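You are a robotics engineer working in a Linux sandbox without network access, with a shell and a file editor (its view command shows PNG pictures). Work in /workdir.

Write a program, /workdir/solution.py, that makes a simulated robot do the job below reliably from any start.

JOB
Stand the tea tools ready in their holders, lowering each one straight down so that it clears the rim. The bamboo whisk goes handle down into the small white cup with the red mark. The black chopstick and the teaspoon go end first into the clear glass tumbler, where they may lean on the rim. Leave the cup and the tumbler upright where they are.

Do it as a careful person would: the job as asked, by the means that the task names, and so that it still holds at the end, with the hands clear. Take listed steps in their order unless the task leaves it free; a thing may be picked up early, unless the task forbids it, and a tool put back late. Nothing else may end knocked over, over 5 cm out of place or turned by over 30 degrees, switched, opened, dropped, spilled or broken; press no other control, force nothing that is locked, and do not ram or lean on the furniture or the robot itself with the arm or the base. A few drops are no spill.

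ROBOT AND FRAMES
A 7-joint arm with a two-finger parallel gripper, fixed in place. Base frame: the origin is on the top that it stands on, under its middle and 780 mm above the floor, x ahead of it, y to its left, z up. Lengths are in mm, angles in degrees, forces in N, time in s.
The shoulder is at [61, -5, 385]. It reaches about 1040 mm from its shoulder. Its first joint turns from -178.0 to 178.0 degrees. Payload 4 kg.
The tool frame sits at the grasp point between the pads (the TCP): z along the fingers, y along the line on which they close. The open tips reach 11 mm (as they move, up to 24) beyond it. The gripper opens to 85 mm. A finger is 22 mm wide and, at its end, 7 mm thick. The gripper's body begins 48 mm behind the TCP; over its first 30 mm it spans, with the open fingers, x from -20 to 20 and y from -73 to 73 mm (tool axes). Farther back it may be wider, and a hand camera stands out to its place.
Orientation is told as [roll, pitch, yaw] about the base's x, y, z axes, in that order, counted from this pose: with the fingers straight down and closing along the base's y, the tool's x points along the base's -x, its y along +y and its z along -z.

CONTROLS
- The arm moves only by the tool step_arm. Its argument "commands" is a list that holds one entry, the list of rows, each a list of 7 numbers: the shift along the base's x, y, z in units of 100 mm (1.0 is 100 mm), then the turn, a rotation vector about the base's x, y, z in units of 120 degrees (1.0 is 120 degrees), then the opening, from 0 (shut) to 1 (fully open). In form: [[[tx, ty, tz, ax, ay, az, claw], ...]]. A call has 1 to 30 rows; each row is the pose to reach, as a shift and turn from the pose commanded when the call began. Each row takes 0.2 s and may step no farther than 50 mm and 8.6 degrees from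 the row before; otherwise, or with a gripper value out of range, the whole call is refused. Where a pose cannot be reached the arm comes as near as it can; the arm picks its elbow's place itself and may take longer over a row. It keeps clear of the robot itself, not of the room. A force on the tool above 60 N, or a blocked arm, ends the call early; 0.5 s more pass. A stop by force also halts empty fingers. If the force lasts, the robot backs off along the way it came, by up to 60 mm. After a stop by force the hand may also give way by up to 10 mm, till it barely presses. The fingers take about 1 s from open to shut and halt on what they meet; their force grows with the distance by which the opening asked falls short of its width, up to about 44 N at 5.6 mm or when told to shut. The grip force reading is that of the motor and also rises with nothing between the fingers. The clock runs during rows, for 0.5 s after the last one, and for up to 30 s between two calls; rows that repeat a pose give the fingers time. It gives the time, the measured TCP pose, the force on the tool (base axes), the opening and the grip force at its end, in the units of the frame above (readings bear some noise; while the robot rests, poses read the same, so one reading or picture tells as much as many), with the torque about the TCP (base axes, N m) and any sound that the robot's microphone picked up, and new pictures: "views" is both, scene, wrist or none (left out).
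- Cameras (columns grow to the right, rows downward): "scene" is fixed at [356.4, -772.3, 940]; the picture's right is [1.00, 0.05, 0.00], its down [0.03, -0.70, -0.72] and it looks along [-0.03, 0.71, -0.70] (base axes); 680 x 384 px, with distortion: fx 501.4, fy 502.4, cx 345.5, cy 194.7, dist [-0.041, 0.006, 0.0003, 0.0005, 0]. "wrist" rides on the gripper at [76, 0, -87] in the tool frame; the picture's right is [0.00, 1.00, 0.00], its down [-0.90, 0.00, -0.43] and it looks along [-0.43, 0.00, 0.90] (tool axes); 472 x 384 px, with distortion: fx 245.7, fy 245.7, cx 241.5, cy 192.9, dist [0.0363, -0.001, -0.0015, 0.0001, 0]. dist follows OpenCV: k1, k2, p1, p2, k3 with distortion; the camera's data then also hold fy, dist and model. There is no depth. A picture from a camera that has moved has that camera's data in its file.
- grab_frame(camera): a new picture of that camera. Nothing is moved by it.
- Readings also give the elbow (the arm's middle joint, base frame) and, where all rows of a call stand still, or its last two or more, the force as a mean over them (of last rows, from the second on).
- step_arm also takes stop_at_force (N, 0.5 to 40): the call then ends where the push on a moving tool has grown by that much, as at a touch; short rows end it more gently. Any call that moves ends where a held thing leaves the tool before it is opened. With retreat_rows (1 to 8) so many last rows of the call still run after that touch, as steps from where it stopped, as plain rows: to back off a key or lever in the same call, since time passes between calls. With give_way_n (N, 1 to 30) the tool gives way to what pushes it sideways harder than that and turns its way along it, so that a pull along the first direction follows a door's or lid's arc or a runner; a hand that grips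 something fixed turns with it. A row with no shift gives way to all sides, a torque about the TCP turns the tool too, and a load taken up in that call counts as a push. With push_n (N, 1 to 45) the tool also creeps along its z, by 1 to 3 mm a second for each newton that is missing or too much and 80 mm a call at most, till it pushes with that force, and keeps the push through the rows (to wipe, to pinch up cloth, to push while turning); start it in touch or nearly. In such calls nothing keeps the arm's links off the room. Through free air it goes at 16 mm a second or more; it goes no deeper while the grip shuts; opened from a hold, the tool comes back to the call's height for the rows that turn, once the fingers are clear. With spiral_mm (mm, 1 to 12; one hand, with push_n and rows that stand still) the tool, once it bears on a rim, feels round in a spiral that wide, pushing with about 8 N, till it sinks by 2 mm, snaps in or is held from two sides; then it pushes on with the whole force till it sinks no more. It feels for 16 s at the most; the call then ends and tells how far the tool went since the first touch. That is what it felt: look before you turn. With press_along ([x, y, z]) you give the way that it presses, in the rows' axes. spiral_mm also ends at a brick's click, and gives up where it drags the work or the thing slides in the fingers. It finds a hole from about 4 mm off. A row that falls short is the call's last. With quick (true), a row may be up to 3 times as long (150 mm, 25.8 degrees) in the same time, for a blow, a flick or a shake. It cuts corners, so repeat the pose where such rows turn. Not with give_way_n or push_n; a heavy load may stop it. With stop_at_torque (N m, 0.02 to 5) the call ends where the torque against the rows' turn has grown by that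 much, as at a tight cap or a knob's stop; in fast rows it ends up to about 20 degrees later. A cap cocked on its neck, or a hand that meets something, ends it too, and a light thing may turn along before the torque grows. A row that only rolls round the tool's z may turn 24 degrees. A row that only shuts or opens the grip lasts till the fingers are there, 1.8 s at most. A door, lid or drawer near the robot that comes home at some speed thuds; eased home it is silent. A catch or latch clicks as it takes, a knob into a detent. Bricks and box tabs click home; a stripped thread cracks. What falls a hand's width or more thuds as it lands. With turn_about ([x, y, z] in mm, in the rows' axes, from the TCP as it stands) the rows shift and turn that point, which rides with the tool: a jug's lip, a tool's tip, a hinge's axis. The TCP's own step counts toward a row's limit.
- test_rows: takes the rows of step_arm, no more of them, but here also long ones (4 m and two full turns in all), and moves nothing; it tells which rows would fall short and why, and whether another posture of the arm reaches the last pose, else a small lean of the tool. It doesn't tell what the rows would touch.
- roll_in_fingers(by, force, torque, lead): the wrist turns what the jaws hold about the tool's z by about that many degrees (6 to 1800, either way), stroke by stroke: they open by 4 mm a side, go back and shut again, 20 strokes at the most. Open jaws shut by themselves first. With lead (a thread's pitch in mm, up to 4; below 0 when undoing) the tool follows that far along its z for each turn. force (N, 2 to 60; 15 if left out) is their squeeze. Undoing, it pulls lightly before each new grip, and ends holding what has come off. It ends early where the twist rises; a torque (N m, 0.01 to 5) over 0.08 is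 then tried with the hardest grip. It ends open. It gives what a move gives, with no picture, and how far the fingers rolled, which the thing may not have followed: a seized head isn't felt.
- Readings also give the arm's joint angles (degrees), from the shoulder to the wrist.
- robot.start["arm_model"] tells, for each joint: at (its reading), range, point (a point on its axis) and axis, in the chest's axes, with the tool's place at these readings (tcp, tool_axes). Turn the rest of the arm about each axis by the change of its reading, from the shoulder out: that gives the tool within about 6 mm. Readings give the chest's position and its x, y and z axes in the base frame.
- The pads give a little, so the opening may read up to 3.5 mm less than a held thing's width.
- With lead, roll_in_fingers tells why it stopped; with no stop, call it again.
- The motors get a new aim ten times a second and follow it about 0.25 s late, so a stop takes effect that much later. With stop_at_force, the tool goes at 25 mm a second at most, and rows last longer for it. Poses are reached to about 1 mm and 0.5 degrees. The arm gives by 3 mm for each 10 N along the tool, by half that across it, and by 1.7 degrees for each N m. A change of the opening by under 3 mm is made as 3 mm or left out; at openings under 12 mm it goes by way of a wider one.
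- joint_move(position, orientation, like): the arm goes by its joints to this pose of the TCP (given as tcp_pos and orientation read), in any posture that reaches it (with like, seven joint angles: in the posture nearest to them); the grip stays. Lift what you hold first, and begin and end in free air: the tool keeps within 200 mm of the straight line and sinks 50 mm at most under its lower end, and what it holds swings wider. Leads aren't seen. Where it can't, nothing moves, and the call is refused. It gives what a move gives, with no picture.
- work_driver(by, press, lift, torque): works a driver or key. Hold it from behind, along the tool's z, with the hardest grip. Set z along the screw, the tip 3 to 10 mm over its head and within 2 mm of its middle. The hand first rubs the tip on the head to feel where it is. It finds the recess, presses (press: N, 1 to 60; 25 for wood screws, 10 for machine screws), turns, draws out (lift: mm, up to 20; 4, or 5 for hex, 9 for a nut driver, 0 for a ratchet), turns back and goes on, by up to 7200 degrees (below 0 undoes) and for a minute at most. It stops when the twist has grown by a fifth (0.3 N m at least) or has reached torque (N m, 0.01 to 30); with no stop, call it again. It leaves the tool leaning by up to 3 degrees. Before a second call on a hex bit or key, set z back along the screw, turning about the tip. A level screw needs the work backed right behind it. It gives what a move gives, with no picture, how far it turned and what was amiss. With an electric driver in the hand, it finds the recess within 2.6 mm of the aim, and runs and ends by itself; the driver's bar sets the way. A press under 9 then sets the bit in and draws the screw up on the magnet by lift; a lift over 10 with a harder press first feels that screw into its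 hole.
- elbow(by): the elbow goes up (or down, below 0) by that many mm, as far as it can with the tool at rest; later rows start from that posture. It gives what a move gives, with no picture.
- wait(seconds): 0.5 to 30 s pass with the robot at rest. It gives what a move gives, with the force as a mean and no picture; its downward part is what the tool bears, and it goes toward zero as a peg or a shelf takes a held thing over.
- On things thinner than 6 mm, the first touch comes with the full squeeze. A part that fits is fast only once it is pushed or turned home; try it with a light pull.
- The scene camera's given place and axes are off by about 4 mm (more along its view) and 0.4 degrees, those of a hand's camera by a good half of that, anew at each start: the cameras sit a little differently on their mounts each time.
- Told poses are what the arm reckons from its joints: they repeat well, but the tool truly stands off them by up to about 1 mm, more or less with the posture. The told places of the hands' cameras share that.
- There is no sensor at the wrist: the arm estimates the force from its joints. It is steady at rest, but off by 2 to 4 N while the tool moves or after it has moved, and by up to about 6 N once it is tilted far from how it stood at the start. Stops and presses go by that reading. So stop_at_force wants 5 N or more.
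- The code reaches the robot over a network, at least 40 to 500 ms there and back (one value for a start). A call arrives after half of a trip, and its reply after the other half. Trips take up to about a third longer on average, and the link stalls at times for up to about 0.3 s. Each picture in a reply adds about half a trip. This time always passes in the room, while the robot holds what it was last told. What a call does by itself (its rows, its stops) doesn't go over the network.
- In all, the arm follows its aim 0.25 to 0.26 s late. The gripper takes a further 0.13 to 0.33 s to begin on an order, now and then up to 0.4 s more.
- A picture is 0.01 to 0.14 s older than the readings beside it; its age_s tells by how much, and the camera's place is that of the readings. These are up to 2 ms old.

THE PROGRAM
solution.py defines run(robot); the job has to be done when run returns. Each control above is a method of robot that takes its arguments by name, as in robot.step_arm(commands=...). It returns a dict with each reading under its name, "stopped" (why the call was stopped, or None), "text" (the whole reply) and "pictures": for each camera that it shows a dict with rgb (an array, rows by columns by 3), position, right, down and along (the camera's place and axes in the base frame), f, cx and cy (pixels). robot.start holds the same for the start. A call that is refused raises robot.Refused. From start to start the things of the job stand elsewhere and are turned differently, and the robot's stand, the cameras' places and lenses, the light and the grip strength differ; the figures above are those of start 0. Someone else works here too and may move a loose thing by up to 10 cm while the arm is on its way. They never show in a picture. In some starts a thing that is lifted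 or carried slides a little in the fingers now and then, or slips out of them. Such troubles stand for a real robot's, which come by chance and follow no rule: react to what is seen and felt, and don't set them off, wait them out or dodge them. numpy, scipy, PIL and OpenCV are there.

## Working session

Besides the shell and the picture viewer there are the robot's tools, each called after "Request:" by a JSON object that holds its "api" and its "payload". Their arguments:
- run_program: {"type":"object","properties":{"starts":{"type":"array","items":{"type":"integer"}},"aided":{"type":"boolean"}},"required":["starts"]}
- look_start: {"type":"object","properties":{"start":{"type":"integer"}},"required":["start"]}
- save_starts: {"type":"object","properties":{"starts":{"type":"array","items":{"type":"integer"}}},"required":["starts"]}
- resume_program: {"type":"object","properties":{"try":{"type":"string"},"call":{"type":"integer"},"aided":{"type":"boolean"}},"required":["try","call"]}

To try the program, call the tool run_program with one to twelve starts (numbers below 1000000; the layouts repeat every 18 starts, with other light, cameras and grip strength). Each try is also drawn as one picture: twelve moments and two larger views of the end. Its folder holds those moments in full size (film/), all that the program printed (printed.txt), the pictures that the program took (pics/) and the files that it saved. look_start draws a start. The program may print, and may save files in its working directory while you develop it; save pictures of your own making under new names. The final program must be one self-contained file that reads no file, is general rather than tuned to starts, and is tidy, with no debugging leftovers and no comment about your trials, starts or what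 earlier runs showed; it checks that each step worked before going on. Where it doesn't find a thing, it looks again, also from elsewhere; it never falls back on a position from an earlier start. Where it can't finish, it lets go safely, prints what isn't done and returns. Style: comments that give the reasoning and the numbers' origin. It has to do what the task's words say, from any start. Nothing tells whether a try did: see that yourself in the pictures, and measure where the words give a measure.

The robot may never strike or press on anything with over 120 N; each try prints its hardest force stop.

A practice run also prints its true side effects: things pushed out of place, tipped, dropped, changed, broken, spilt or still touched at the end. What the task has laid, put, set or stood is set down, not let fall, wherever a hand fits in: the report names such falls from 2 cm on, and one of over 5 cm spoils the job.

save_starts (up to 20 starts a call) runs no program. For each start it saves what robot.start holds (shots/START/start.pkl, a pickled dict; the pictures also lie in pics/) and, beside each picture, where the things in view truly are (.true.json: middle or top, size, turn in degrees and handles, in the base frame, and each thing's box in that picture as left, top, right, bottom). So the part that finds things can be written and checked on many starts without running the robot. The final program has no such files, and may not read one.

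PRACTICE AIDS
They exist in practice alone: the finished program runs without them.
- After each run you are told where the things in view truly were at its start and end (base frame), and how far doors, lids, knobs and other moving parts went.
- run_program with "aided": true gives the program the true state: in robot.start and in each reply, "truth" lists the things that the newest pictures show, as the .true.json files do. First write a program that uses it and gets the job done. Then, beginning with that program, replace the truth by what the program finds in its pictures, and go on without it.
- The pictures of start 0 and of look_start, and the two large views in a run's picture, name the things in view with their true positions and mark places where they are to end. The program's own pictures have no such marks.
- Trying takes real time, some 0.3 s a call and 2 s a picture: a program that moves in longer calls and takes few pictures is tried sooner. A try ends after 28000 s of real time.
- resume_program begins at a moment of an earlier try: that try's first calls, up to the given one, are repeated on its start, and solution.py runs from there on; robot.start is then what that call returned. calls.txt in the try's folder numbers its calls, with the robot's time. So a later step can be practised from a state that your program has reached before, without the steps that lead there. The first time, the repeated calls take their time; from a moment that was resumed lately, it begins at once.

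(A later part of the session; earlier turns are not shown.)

```bash
cd /workdir; cat src/e_see.py
```

```text
# ---------------------------------------------------------------- pictures

DARK, FOREIGN, BAMBOO, HATCHED = range(4)  # the order of a view's cues


def blur(image, sigma):
    return cv2.GaussianBlur(np.float32(image), (0, 0), sigma)


def ramp(value, low, high):
    return np.clip((value - low) / (high - low), 0, 1)


class View:
    """A picture, which tells what it shows at any point in space."""

    def __init__(self, picture):
        self.picture = picture
        self.eye = np.array(picture["position"], float)
        self.axes = np.array([picture[key] for key in ("right", "down", "along")], float).T
        self.rgb = np.float32(picture["rgb"])
        self.open = np.ones(self.rgb.shape[:2], np.float32)

    def without(self, bodies):
        """The same view with these convex bodies blanked out; each is given by points on it."""
        view = copy.copy(self)
        view.open = self.open.copy()
        for body in bodies:
            cv2.fillConvexPoly(view.open, cv2.convexHull(np.int32(self.pixels(body).round())), 0)
        return view

    def remount(self, error):
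        """Allow for a camera that sits off its told place by this shift and turn, in its own axes."""
        self.eye = self.eye + self.axes @ error[:3]
        self.axes = self.axes @ Rotation.from_rotvec(error[3:], degrees=True).as_matrix()

    def pixels(self, points):
        x, y, z = np.moveaxis(np.float32(points - self.eye) @ np.float32(self.axes), -1, 0)
        x, y = (np.clip(side / np.maximum(z, 1), -1.5, 1.5) for side in (x, y))
        k1, k2, p1, p2, k3 = map(float, self.picture["dist"])
        r2 = x * x + y * y
        scale = 1 + r2 * (k1 + r2 * (k2 + r2 * k3)) + 2 * (p1 * y + p2 * x)
        return np.stack([(x * scale + p2 * r2) * self.picture["f"] + self.picture["cx"],
                         (y * scale + p1 * r2) * self.picture["fy"] + self.picture["cy"]], -1, dtype=np.float32)

    def sample(self, image, points):
        """The image at the points, and how well they are seen: not blanked out, and not too far."""
        pixels = self.pixels(points)
        seen = cv2.remap(self.open, pixels, None, cv2.INTER_LINEAR)
        pixel_size = norm(points - self.eye) / self.picture["f"]
        values = cv2.remap(image, pixels, None, cv2.INTER_LINEAR, borderMode=cv2.BORDER_REPLICATE)
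        return values, seen * ramp(pixel_size, 2.9, 1.5)

    @cached_property
    def tints(self):
        """Green against red and blue against green, which shadows leave alone.

        They are about (0, 0) on the counter's wood, (0.2, 0.1) on bamboo and (0.45, 0.5) on grey or white.
        """
        red, green, blue = np.moveaxis(np.log(blur(self.rgb, 0.8) + 6), -1, 0)
        wood = (red - blue > 0.8) & (red - green > 0.3) & (self.rgb[..., 0] > 90)
        return [tint - (np.median(tint[wood]) if wood.mean() > 0.02 else usual)
                for tint, usual in ((green - red, -0.46), (blue - green, -0.68))]

    @property
    def hue(self):
        return self.tints[0]

    @cached_property
    def edges(self):
        """The way across edges as (cos, sin) of twice its angle, which leaves out its sign; faint ones are short."""
        down, right = np.gradient(blur(np.log(self.rgb + 25), 0.6), axis=(0, 1))
        edges = ((right + 1j * down) ** 2).sum(-1)
        return blur(np.dstack([edges.real, edges.imag]), 1) / (blur(abs(edges), 1.5) + 0.02 ** 2)[..., None]

    @cached_property
    def cues(self):
        """Maps from 0 to 1 of what is: narrow and dark, narrow and not wood, bamboo, finely hatched."""
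        size = int(42 * self.picture["f"] / max(self.eye[2], 100)) | 1  # wider than the spoon's bowl
        window = np.ones((size, size), np.uint8)
        light = self.rgb[..., :2].mean(-1)
        dark = cv2.morphologyEx(np.log(blur(self.rgb[..., 0], 0.7) + 10), cv2.MORPH_BLACKHAT, window)
        foreign = self.hue - cv2.morphologyEx(blur(self.hue, 2), cv2.MORPH_OPEN, window)
        grain = blur(abs(light - cv2.medianBlur(light, 5)), 0.8)
        noise = np.median(grain)
        return np.float32(np.dstack([
            ramp(dark, 0.1, 0.9), ramp(foreign, 0.08, 0.35),
            ramp(self.hue, 0, 0.2) * ramp(self.hue, 0.55, 0.4) * ramp(self.tints[1], 0.38, 0.27),
            blur(ramp(grain, 1.6 * noise, 3 * noise + 0.02 * light + 0.3), 1)]))


def counter_grid(centre, span, step):
    """Points on the counter, up to span from the centre in x (rows) and y (columns)."""
    x, y = np.mgrid[-span:span + 1:step, -span:span + 1:step]
    return np.dstack([x + centre[0], y + centre[1], 0 * x])


def spacing(grid):
    return grid[1, 0, 0] - grid[0, 0, 0]


def averaged(samples):
    """The mean of (values, weights) over views. It is pulled toward 0 where they see little."""
    total, weight = 0, 0.25
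    for values, seen in samples:
        total, weight = total + values * seen, weight + seen
    return total / weight


def mount_error(views, grid):
    """The shift and turn of the hand camera at which the views agree best on marks in the wood."""
    def flattened(view):
        light, seen = view.sample(np.log(view.rgb[..., 1] + 10), grid)
        wood = blur((abs(view.sample(view.hue, grid)[0]) < 0.15) & (seen > 0.15), 5) > 0.8
        return view, np.uint8(128 + 127 * np.tanh(8 * (blur(light, 0.8) - blur(light, 4)))), wood

    def effect(view, points):
        """How the points seem to move on the counter with each of the error's six numbers."""
        sight = (points - view.eye)[:, None]
        moves = np.concatenate([view.axes.T + 0 * sight, np.cross(np.radians(view.axes.T), sight)], 1)
        return (moves - sight * moves[..., 2:] / sight[..., 2:])[..., :2]

    effects, misses = [np.zeros((6, 2))], [np.zeros(2)]
    for (one, flat, wood), (other, other_flat, other_wood) in itertools.combinations(map(flattened, views), 2):
        marks = cv2.goodFeaturesToTrack(flat, 40, 0.01, 8, mask=np.uint8(wood & other_wood), blockSize=7)
        if marks is not None:
            found, good, _ = cv2.calcOpticalFlowPyrLK(flat, other_flat, marks, None, winSize=(17, 17), maxLevel=1)
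            columns, rows = marks[good > 0].astype(int).T
            effects.extend(effect(one, grid[rows, columns]) - effect(other, grid[rows, columns]))
            misses.extend((found - marks)[good > 0][:, ::-1] * spacing(grid))
    effects, misses, error = np.array(effects), np.array(misses), np.zeros(6)
    prior = np.diag(10 / np.repeat([2.5, 0.25], 3) ** 2)  # the error's told size, with the weight of 10 marks
    for tolerance in np.geomspace(8, 0.8, 15):  # glints and shadows wander, and drop out as this narrows
        trust = 1 / (1 + (norm(error @ effects - misses) / tolerance) ** 2) ** 2
        error = np.linalg.solve(np.einsum("n,nik,njk", trust, effects, effects) + prior,
                                np.einsum("n,nik,nk", trust, effects, misses))
    return error


# ---------------------------------------------------------------- finding round things

def rim_scores(views, name, grid):
    """For each grid point, the share of a rim about it that the views show as an edge.

    The views are laid on the plane at the rim's height, where they agree on the rim alone. An
    edge's direction is kept as a complex number of twice its angle, so that its sign is left out.
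    """
    (height, radius), step = OUTLINES[name][-1], spacing(grid)
    field, weight = 0, 0
    for view in views:
        rgb, seen = view.sample(blur(view.rgb, 0.4 * step), grid + height * UP)
        dx, dy = np.gradient(blur(np.log(rgb + 25), 0.6), axis=(0, 1))
        edges = ((dx + 1j * dy) ** 2).sum(-1)
        field = field + seen * edges / (blur(abs(edges), 1.5) + (0.03 * step) ** 2)
        weight = weight + seen
    offsets = counter_grid((0, 0), step * int(1.2 * radius / step), step) @ [1, 1j, 0]
    ring = np.exp(-((abs(offsets) - radius + 1) / (1 + radius / 40)) ** 2)
    turned = ring * np.exp(2j * np.angle(offsets))
    pairs = (field.real, turned.real), (field.imag, turned.imag), (weight, ring)
    real, imaginary, weight = (cv2.filter2D(np.float32(image), -1, kernel / ring.sum(), borderType=cv2.BORDER_CONSTANT)
                               for image, kernel in pairs)
    return (real + imaginary) / (weight + 0.4)


def rim_fits(views, name, grid, others):
    """(score, thing) for the places that look most like its rim, best first, and clear of the others."""
    scores, radius = rim_scores(views, name, grid), OUTLINES[name][-1][1]
    smooth = blur(scores, 2 / spacing(grid))  # a rim has two edges, which gives the score a flat top
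    for other in others:
        smooth[other.beside(grid) < 0.6 * radius] = 0
    while True:
        best = np.unravel_index(smooth.argmax(), smooth.shape)
        yield scores[best], Thing(name, grid[best], UP)
        smooth[norm(grid - grid[best]) < 1.8 * radius] = 0


# ---------------------------------------------------------------- finding the tools

# How much each of a view's cues tells of a tool.
LOOKS = {"whisk": (0.3, 0, 0.3, 0.4), "chopstick": (0.75, 0.25, 0, 0), "teaspoon": (0.45, 0.35, 0, 0.2)}


def signs(views, name, points):
    """How much the views show of the tool's cues at the points."""
    return averaged(view.sample(view.cues @ np.float32(LOOKS[name]), points) for view in views)


def stick_contrast(views, name, feet, directions, along, margin):
    """How much a stick stands out from what is on both sides of it at points along it, and how well they are seen."""
    radius = np.interp(along, *np.transpose(OUTLINES[name]))
    inner = np.clip(radius - margin, 0, 7)  # the edge of a spoon's bowl may mirror the wood
    centres = feet[:, None] + along[:, None] * directions[:, None]
    samples = []
    for view in views:
        side, image = unit(np.cross(directions[:, None], centres - view.eye)), view.cues @ np.float32(LOOKS[name])
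        (left, right, far_left, far_right), seen = zip(*(
            view.sample(image, centres + side * sign * out[:, None])
            for out in (inner, radius + margin) for sign in (1, -1)))
        samples.append((np.minimum(left - far_left, right - far_right), np.min(seen, 0)))
    return averaged(samples), sum(seen for _, seen in samples)


def stick_scores(views, name, feet, directions, margin):
    """How well a stick shows all along, and ends where it should."""
    model = Thing(name, 0 * UP, UP)
    along = np.arange(-26, model.length + 30, 4)
    within = (along > 0) & (along < model.length)
    contrast, seen = stick_contrast(views, name, feet, directions, along, margin)
    # Thick parts count more, which tells a chopstick's ends apart.
    weight = np.minimum(model.radius(along), 6) * np.minimum(seen + 0.15, 1)
    contrast = contrast * weight * np.where(within, 1, -1)

    def mean(part):
        return contrast @ part / (weight @ (part & within))

    # The stem of either stick can pass for a part of the other, so the score is halved unless both ends show.
    if name == "teaspoon":
        bowl, handle = mean(along < 46), mean(along > 46)
        return (bowl + handle) / 4 + np.minimum(bowl, handle) / 2
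    whole, tip, top = mean(np.isfinite(along)), mean(along < 100), mean(along > 130)
    return whole / 2 + np.min([whole / 2, tip, top], 0)


def missing_ends(view, stick):
    """For each end of a stick, whether its last 25 are in view and yet have under a tenth of its usual contrast."""
    along = np.r_[5:30:5, stick.length - 25:stick.length:5]
    contrast, seen = stick_contrast([view], stick.name, stick.foot[None], stick.axis[None], along, 2.5)
    return (contrast - 0.05 * seen).reshape(2, -1).sum(1) < 0


@cache
def whisk_skin():
    """Rings of points on the whisk (z along its axis from the foot), their normals, and the way that lines run there.

    Lines run round the whisk at its foot, and along it everywhere else.
    """
    model = Thing("whisk", 0 * UP, UP)
    rings = np.r_[np.linspace(0, BAND, 6, endpoint=False), np.linspace(BAND, model.length, 8)]
    along, outward = np.repeat(rings, 16)[:, None], level(np.arange(16 * len(rings)) * 360 / 15.5)
    lengthwise = unit(4 * UP + outward * (model.radius(along + 2) - model.radius(along - 2)))
    around = np.cross(UP, outward)
    return outward * model.radius(along) + along * UP, np.cross(around, lengthwise), np.where(along, lengthwise, around)


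class WhiskMatch:
    """Measures of how well a view shows the whisk at each of many places. Each comes with its weight."""

    def __init__(self, view, feet, directions, margin):
        along, frames = whisk_skin()[0][:, 2], frame(directions)
        points, normals, self.lines = (vectors @ frames for vectors in whisk_skin())
        self.view, self.feet, self.directions = view, feet[:, None], directions[:, None]
        self.points = self.feet + points
        self.handle, self.crown, self.tines = along < BAND, along > BAND, (along > BAND) & (along < along.max())
        sight = unit(view.eye - self.points)
        facing = dot(sight, normals)
        self.band = (along == BAND) * ramp(facing, -0.6, 0)
        # The outline is where the skin is seen edge on, and where just one of an end face and the side is seen.
        end = np.sign(dot(sight, self.directions)) * ((along == along.max()) * 1.0 - (along == 0))
        self.outline = np.where(end, ramp(facing * end, 0.1, -0.1), np.exp(-(facing / 0.25) ** 2))
        inside, seen = view.sample(view.cues, self.points - margin * normals)
        outside, seen_too = view.sample(view.cues, self.points + margin * normals)
        self.steps, self.seen = inside - outside, seen * seen_too

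    def mean(self, values, where):
        weights = where * self.seen
        return dot(values, weights) / (weights.sum(1) + 1e-6), weights.sum(1) / (where.sum(-1) + 0.5)

    def crown_contrast(self):
        return self.mean(self.steps[..., BAMBOO] + self.steps[..., HATCHED], self.crown * self.outline)

    def handle_contrast(self):
        return self.mean(self.steps[..., BAMBOO], self.handle * self.outline)

    def blackness(self):
        return self.mean(self.view.sample(self.view.cues, self.points + 3 * self.directions)[0][..., DARK], self.band)

    def core(self):
        """Bamboo all along the axis: the handle, and the tuft within the crown. A soft camera shows that too."""
        cues, seen = self.view.sample(self.view.cues, self.feet + np.r_[3:45:9, 72:100:7][:, None] * self.directions)
        return np.mean(cues[..., BAMBOO] * (1 - cues[..., DARK] / 2), 1), seen.mean(1)

    def alignment(self, where):
        """From -1 where the picture's edges cross the whisk's lines to 1 where they run with them."""
        run = (self.view.pixels(self.points + self.lines) - self.view.pixels(self.points)) @ [1, 1j]
        edges = self.view.sample(self.view.edges, self.points)[0] @ [1, 1j]
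        return self.mean(-(edges * np.exp(-2j * np.angle(run))).real, where)


def whisk_scores(views, feet, directions, margin):
    """How well a bamboo handle and a crown of tines show, in outline and within, with a black band between.

    A soft camera shows no single tines, so their direction only tips the scales.
    """
    matches = (WhiskMatch(view, feet, directions, margin) for view in views)
    measures = ([match.crown_contrast(), match.handle_contrast(), match.core(), match.blackness(),
                 match.alignment(match.tines)] for match in matches)
    crown, handle, core, band, tines = averaged(np.swapaxes(measure, 0, 1) for measure in measures)
    return 1.5 * (crown + handle) * core * band * np.exp(1.5 * tines)


def fit_scores(views, name, feet, directions, margin=2.5):
    """From 0 to 1 for each place of a tool; the views are probed this far on both sides of its outline."""
    if name == "whisk":
        return whisk_scores(views, feet, directions, margin)
    return stick_scores(views, name, feet, directions, margin)


def best_place(name, places, judge, count):
    """(score, tool) by a random search that narrows down; places makes (feet, directions) of rows of six numbers."""
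    random, best = np.random.default_rng(0), np.zeros((1, 6))
    for size in 4.5 * 0.73 ** np.arange(9):
        tries = np.vstack([best, np.resize(best, (count, 6)) + random.normal(0, size, (count, 6))])
        feet, directions = places(tries)
        scores = judge(feet, directions)
        best = tries[np.argsort(-scores)[:count // 20]]
    return scores.max(), Thing(name, feet[scores.argmax()], directions[scores.argmax()])


def refined(views, tool, free=False, leash=np.inf):
    """(score, tool) at the best fit nearby; the score fades to nothing over the length of the leash.

    The tool's lower end stays at its height; if it is free, the other need not.
    """
    def places(tries):
        directions = Rotation.from_rotvec(tries[:, 3:] * (1 if free else UP) * 2 / tool.length).apply(tool.axis)
        shifts = tries[:, :3] + tries[:, 2:3] * tool.axis * tool.length / 60  # a long thing is least sure along itself
        shifts[:, 2] = (abs(directions[:, 2]) - abs(tool.axis[2])) * tool.length / 2
        return tool.middle + shifts - directions * tool.length / 2, directions

    def judge(feet, directions):
        strayed = np.maximum(norm(feet - tool.foot), norm(feet + tool.length * directions - tool.at(tool.length)))
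        return fit_scores(views, tool.name, feet, directions) * np.maximum(1 - strayed / leash, 0)

    return best_place(tool.name, places, judge, 40)


def whisk_in_hand(view, whisk, hand):
    """The whisk as it sits between the pads now. It may have turned any way about its crown.

    From so near the single tines show, and the way that they run tells how it is turned. The black
    band counts least, as the tines hide much of it. Of two fits alike, the smaller slide is likelier.
    """
    def places(tries):
        directions = Rotation.from_rotvec(1.8 * tries[:, 3:], degrees=True).apply(whisk.axis)
        return whisk.at(CROWN) + tries[:, :3] * [0.8, 0.3, 0.8] @ axes(hand).T - CROWN * directions, directions

    def judge(feet, directions):
        match = WhiskMatch(view, feet, directions, 2)
        measures = np.array([match.crown_contrast(), match.blackness(),
                             match.alignment(match.tines), match.alignment(match.handle * match.outline)])
        slide = norm(feet + CROWN * directions - whisk.at(CROWN))
        return (0.25, 0.15, 0.35, 0.3) @ measures[:, 0] - (slide / 60) ** 2 - norm(directions - whisk.axis) / 4

    return best_place("whisk", places, judge, 400)[1]


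def resting_ways(name):
    """The ways for a tool to rest on the counter with its middle over the origin, in groups."""
    if name == "whisk":
        return [[Thing(name, 0 * UP, UP)], [Thing(name, 108 * UP, -UP)],
                [lying_whisk(0 * UP, heading) for heading in range(0, 360, 15)]]
    half = OUTLINES[name][-1][0] / 2
    lies = [(RESTING[name], 0)] + [(2, 0.12)] * (name == "teaspoon")  # on its face, a spoon sticks its handle up
    return [[Thing(name, height * UP - half * level(heading), unit(level(heading) + slope * UP))
             for heading in np.arange(0, 360, 250 / half)] for height, slope in lies]


def places_on_counter(views, name, grid, allowed):
    """Groups of (feet, directions) to try: each way to rest, about the points that show the tool's cues."""
    for group in resting_ways(name):
        shown = signs(views, name, grid + group[0].middle) * allowed
        # A crest either way keeps a line's whole length, but only the middle of a blot.
        shown *= (shown == ndimage.maximum_filter(shown, (1, 5))) | (shown == ndimage.maximum_filter(shown, (5, 1)))
        spots = grid.reshape(-1, 3)[np.argsort(-shown, axis=None)[:500]]
        feet, directions = np.array([(tool.foot, tool.axis) for tool in group]).swapaxes(0, 1)
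        yield (spots[:, None] + feet).reshape(-1, 3), np.tile(directions, (len(spots), 1))


def places_in_holder(name, holder):
    """(feet, directions) to try: from the holder's floor through its mouth, and for a stick either way up."""
    def rings(height, shares):
        reach = holder.radius(height) - WALL - OUTLINES[name][0][1]
        return np.vstack([holder.at(height) + share * reach * level(np.arange(0, 360, 300 / (share * reach + 0.5)))
                          for share in shares])

    mouths = rings(holder.length, (0, 0.4, 0.9) if name == "whisk" else (0.95,))
    feet = rings(FLOORS[holder.name], (0, 0.4, 0.7, 1))
    feet, mouths = np.array(list(itertools.product(feet, mouths))).swapaxes(0, 1)
    directions = unit(mouths - feet)
    if name == "whisk":
        return feet, directions
    # A stick comes to rest across the glass, 25 degrees or more aslant. Steeper lines are the glass's own sides.
    feet, directions = feet[directions[:, 2] < 0.9], directions[directions[:, 2] < 0.9]
    return np.vstack([feet, feet + OUTLINES[name][-1][0] * directions]), np.vstack([directions, -directions])


def best_fits(views, name, feet, directions, vessels, free):
    """(score, tool) for the best few of these places that lie apart and in no vessel, each fitted closely."""
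    cores = feet[:, None] + OUTLINES[name][-1][0] * np.linspace(0.05, 0.95, 12)[:, None] * directions[:, None]
    batches = np.array_split(cores, len(cores) // 20000 + 1)  # OpenCV's limit on rows
    promise = np.concatenate([signs(views, name, batch).mean(1) for batch in batches])
    for vessel in vessels:
        promise[(norm((cores - vessel.foot)[..., :2]) < vessel.radius(cores[..., 2]) - 4).any(1)] = -1
    keep = np.argsort(-promise)[:np.clip(np.sum(promise >= 0), 1, 1000)]
    feet, directions = feet[keep], directions[keep]
    scores = fit_scores(views, name, feet, directions, margin=4)
    for _ in range(4):
        best = scores.argmax()
        yield refined(views, Thing(name, feet[best], directions[best]), free)
        scores[(norm(feet - feet[best]) < 30) & (directions @ directions[best] > 0.95)] = -np.inf
```

```bash
cd /workdir; cat src/g_look.py; cat dev/sum.sh
```

```text
# ---------------------------------------------------------------- looking around

CAMERA = np.array([76.0, 0.0, -87.0])  # the hand camera's place in the hand's axes
# How many there are of each vessel, the largest first, as a small rim is easily seen within a large thing.
VESSELS = {"mixing bowl": 1, "cup stack": 1, "tea bowl": 2, "tumbler": 1, "dish": 2, "cup": 1}
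# Scores that a chance fit hardly ever reaches, and scores that a true one hardly ever stays under.
SURE = {"cup": 0.55, "tumbler": 0.55, "whisk": 0.24, "chopstick": 0.3, "teaspoon": 0.2}
FAINT = {"cup": 0.35, "tumbler": 0.35, "whisk": 0.11, "chopstick": 0.2, "teaspoon": 0.11}


class Scene:
    """What is where, as far as the hand camera has shown."""

    def __init__(self, arm):
        self.arm = arm
        self.mount = np.zeros(6)
        self.grid = counter_grid((480, 0), 640, 2)  # all that the arm reaches ahead of it
        self.inland = np.zeros(self.grid.shape[:2])  # distance from the counter's edge
        self.sweep, self.obstacles, self.known = [], [], {}
        self.missed = []  # places where a tool seemed to be gone as the hand came down on it

    def things(self):
        return [*self.obstacles, *self.known.values()]

    def vessels(self, but=None):
        return [thing for thing in self.things() if thing.name in VESSELS and thing.name != but]

    def on_counter(self, points, margin=25):
        cells = np.moveaxis((points - self.grid[0, 0])[..., :2], -1, 0) / spacing(self.grid)
        return ndimage.map_coordinates(self.inland, cells, order=0) > margin

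    def off_work(self, points):
        """How far the points are from the line between the two holders."""
        one, other = (self.known[name].foot[:2] for name in FLOORS)
        offset, line = points[..., :2] - one, other - one
        return norm(offset - ramp(offset @ line, 0, line @ line)[..., None] * line)

    def free_spots(self, things, near):
        """Four spots near this point, and apart from each other, with room to lay the whisk down."""
        spots = counter_grid(near, 260, 20).reshape(-1, 3)
        room = np.min([thing.distance(spots + height * UP) for thing in things for height in (10, 50, 90)], 0)
        merits = room * self.on_counter(spots, 80) - norm(spots - near) / 10
        for _ in range(4):
            best = spots[merits.argmax()]
            yield best
            merits[norm(spots - best) < 50] = -np.inf

    def view(self):
        tcp, tool = self.arm.measured
        fingers = hand_balls(round(self.arm.reading["opening"]))
        fingers = fingers[fingers[:, 2] > -80]
        view = View(self.arm.robot.grab_frame(camera="wrist")["pictures"]["wrist"])
        view.remount(self.mount)
        circle = level(np.arange(0, 360, 30)) @ view.axes.T
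        # The parts are square, so their corners stand out of the balls that fill them.
        return view.without(tcp + tool @ ball[:3] + (1.4 * ball[3] + 1) * circle for ball in fingers)

    def view_from(self, poses):
        """A list with the view from the first of these poses that the arm gets to, if any."""
        for pose in poses:
            with suppress(Setback):
                self.arm.raise_elbow()
                self.arm.travel(pose)
                return [self.view()]
        return []

    def survey(self):
        """Sweep the counter, true up the camera, and note where all things most likely are.

        The way back is higher, to take in tall and far things, and the hand is turned about on it,
        which turns the camera's error about as well and so lays it open.
        """
        arm, self.sweep = self.arm, []
        side = 1 if arm.joints[6] > 0 else -1
        for sense, radius, height, count in ((side, 440, 330, 7), (-side, 520, 420, 6)):
            for azimuth in sense * np.linspace(62, -62, count):
                place = (arm.kinematics.shoulder + radius * level(azimuth))[:2]
                self.sweep += self.view_from([np.r_[place, height, azimuth + 90 * sense, 0, 0]])
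        if not self.sweep:
            raise Setback("the arm does not get to look around")
        error = mount_error(self.sweep, self.grid)
        self.mount += error
        for view in self.sweep:
            view.remount(error)

        self.obstacles = []
        for name, count in VESSELS.items():
            for score, thing in itertools.islice(rim_fits(self.sweep, name, self.grid, self.vessels()), count):
                if name in FLOORS:
                    self.known.setdefault(name, thing)
                elif score > 0.3:
                    self.obstacles.append(thing)
        self.map_counter()
        for name in HOLDERS:
            if name not in self.known:
                self.known[name] = self.fits(self.sweep, name, self.grid)[0][1]

    def map_counter(self):
        """The counter is what has the hue of wood and is well lit; wood below it is at most 0.4 as bright."""
        light = averaged(view.sample(view.rgb[..., 0] * (view.hue < 0.2), self.grid) for view in self.sweep)
        counter = light > 0.4 * np.percentile(light, 95)
        for thing in self.vessels():
            counter |= thing.beside(self.grid) < 0
        counter = ndimage.binary_fill_holes(ndimage.binary_closing(counter, iterations=8))
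        inside, outside = map(ndimage.distance_transform_edt, (counter, ~counter))
        self.inland = (inside - outside) * spacing(self.grid)

    def decoys(self, name):
        """The bodies to blank out when looking for a tool, as they hide it or could pass for a part of it."""
        yield from (thing.hull(1) for thing in self.obstacles)
        if name == "whisk":
            yield from self.known["cup"].rim(5)  # as large as the crown
        if name == "teaspoon":
            yield self.known["chopstick"].hull(1)  # as thin and dark as the handle

    def fits(self, views, name, grid):
        """(score, thing) for the places over this grid where the views may show it, best first."""
        if name in VESSELS:
            return list(itertools.islice(rim_fits(views, name, grid, self.vessels(but=name)), 4))
        allowed = np.all([self.on_counter(grid, -OUTLINES[name][-1][1]), self.off_work(grid) < 300,
                          *[thing.beside(grid) > -10 for thing in self.vessels()]], 0)
        fits, holder = [], self.known[HOLDERS[name]]
        views = [view.without(self.decoys(name)) for view in views]
        # Within the glass the spoon mirrors the wood all round it, and cannot be made out.
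        if name != "teaspoon" and holder.beside(grid[50:-50, 50:-50]).min() < 0:
            fits += best_fits(views, name, *places_in_holder(name, holder), [], free=True)
        for places in places_on_counter(views, name, grid, allowed):
            fits += best_fits(views, name, *places, self.vessels(), free=False)
        return sorted(fits, key=lambda fit: -fit[0])

    def viewpoints(self, target, eyes):
        """Poses to look at the target from, best first: in the open, and away from earlier eyes."""
        arm = self.arm
        around, out, turn, tilt = np.array(list(itertools.product(
            range(0, 360, 30), (110, 190), range(-80, 81, 40), (0, 25)))).T
        eye = target * [1, 1, 0] + out[:, None] * level(around) + 360 * UP
        poses = np.c_[eye, arm.outward(eye) + turn, tilt, 0 * tilt]
        poses = shifted(poses, -axes(poses) @ CAMERA)
        # The picture's middle, above the fingers, lies from 0 to 32 degrees back and 22 aside.
        ahead, aside, depth = np.einsum("nij,ni->jn", axes(poses), target - eye)
        framed = (ahead < 0.02 * depth) & (ahead > -0.62 * depth) & (abs(aside) < 0.4 * depth)
        # Walls are not mapped, so the hand stays where the sweep goes or over the work itself.
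        parts = carried(np.array([0 * UP, CAMERA, -WRIST * UP]), poses)
        framed &= np.all((norm(parts[..., :2]) < 580) | (self.off_work(parts) < 130), 1)
        poses, eye, out = poses[framed], eye[framed], out[framed]
        if not framed.any():
            return poses
        sights, blockers = np.linspace(target, eye, 30), [thing for thing in self.vessels() if thing.beside(target) > 0]
        clear = np.min([np.full(len(eye), FAR)] + [thing.distance(sights).min(0) for thing in blockers], 0)
        apart = np.min([np.full(len(eye), 180)] + [norm(eye - earlier) for earlier in eyes], 0)
        costs = (penalty(clear, 0, 45) + penalty(apart, 0, 180) + out / 40 + abs(poses - arm.pose)[:, 3:].sum(1) / 100
                 + penalty(arm.crossings(poses)[2], LEAST_ROOM, GOOD_ROOM))
        return poses[np.argsort(costs)[:np.isfinite(costs).sum()]]

    def look_for(self, guess):
        """(score, thing) for the best fit within 200 of the guess, in close views from three sides."""
        for _ in range(2):  # a thing that shows off to one side gets a look of its own
            target, views = np.minimum(guess.middle, [np.inf, np.inf, 70]), []
            for _ in range(3):
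                views += self.view_from(self.viewpoints(target, [view.eye for view in views])[:6])
            score, guess = self.fits(views, guess.name, counter_grid(target, 200, 2))[0] if views else (0, guess)
            LOG("look", guess.name, score, guess)
            if score < FAINT[guess.name] or norm((guess.middle - target)[:2]) < 70:
                break
        return score, guess

    def guesses(self, name):
        """Where to look for a thing: where it should be, and then wherever a new sweep suggests."""
        yield self.known[name]
        self.survey()
        for _, thing in self.fits(self.sweep, name, self.grid)[:4]:
            yield thing

    def locate(self, name):
        """Find the thing as it is now. A faint fit will do where it was expected, or if a search finds no better."""
        expected, finds = self.known[name], []
        for guess in self.guesses(name):
            score, found = self.look_for(guess)
            finds += [(score, found)] * int(score >= FAINT[name])
            if score >= (FAINT if found.agrees_with(expected) else SURE)[name]:
                break
            # A spoon that left the hand in the glass is still there if it lies nowhere near.
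            if name == "teaspoon" and guess.stands_in(self.known["tumbler"]):
                return guess
        if not finds:
            raise Setback(f"the {name} is nowhere to be seen")
        self.known[name] = max(finds, key=lambda find: find[0])[1]
        return self.known[name]


# sum.sh run : one line per start with the notable events
for d in /workdir/runs/$(printf %03d $1)_start*; do echo "${d##*start}: $(awk '$3=="look"&&$4!="cup"&&$4!="tumbler"{printf "%s%s ",substr($4,1,1),substr($5,2)} $3=="plan"{printf "[%s P%d] ",$1,$5} $3=="touch"{printf "t%d ",$4} $3=="held"{printf "H%s ",$11} $3=="survey"{printf "S "} $3=="SETBACK"{printf "!%s:%s_%s_%s_%s_%s ",$1,$5,$6,$7,$8,$9}' $d/notes.txt)"; done
```

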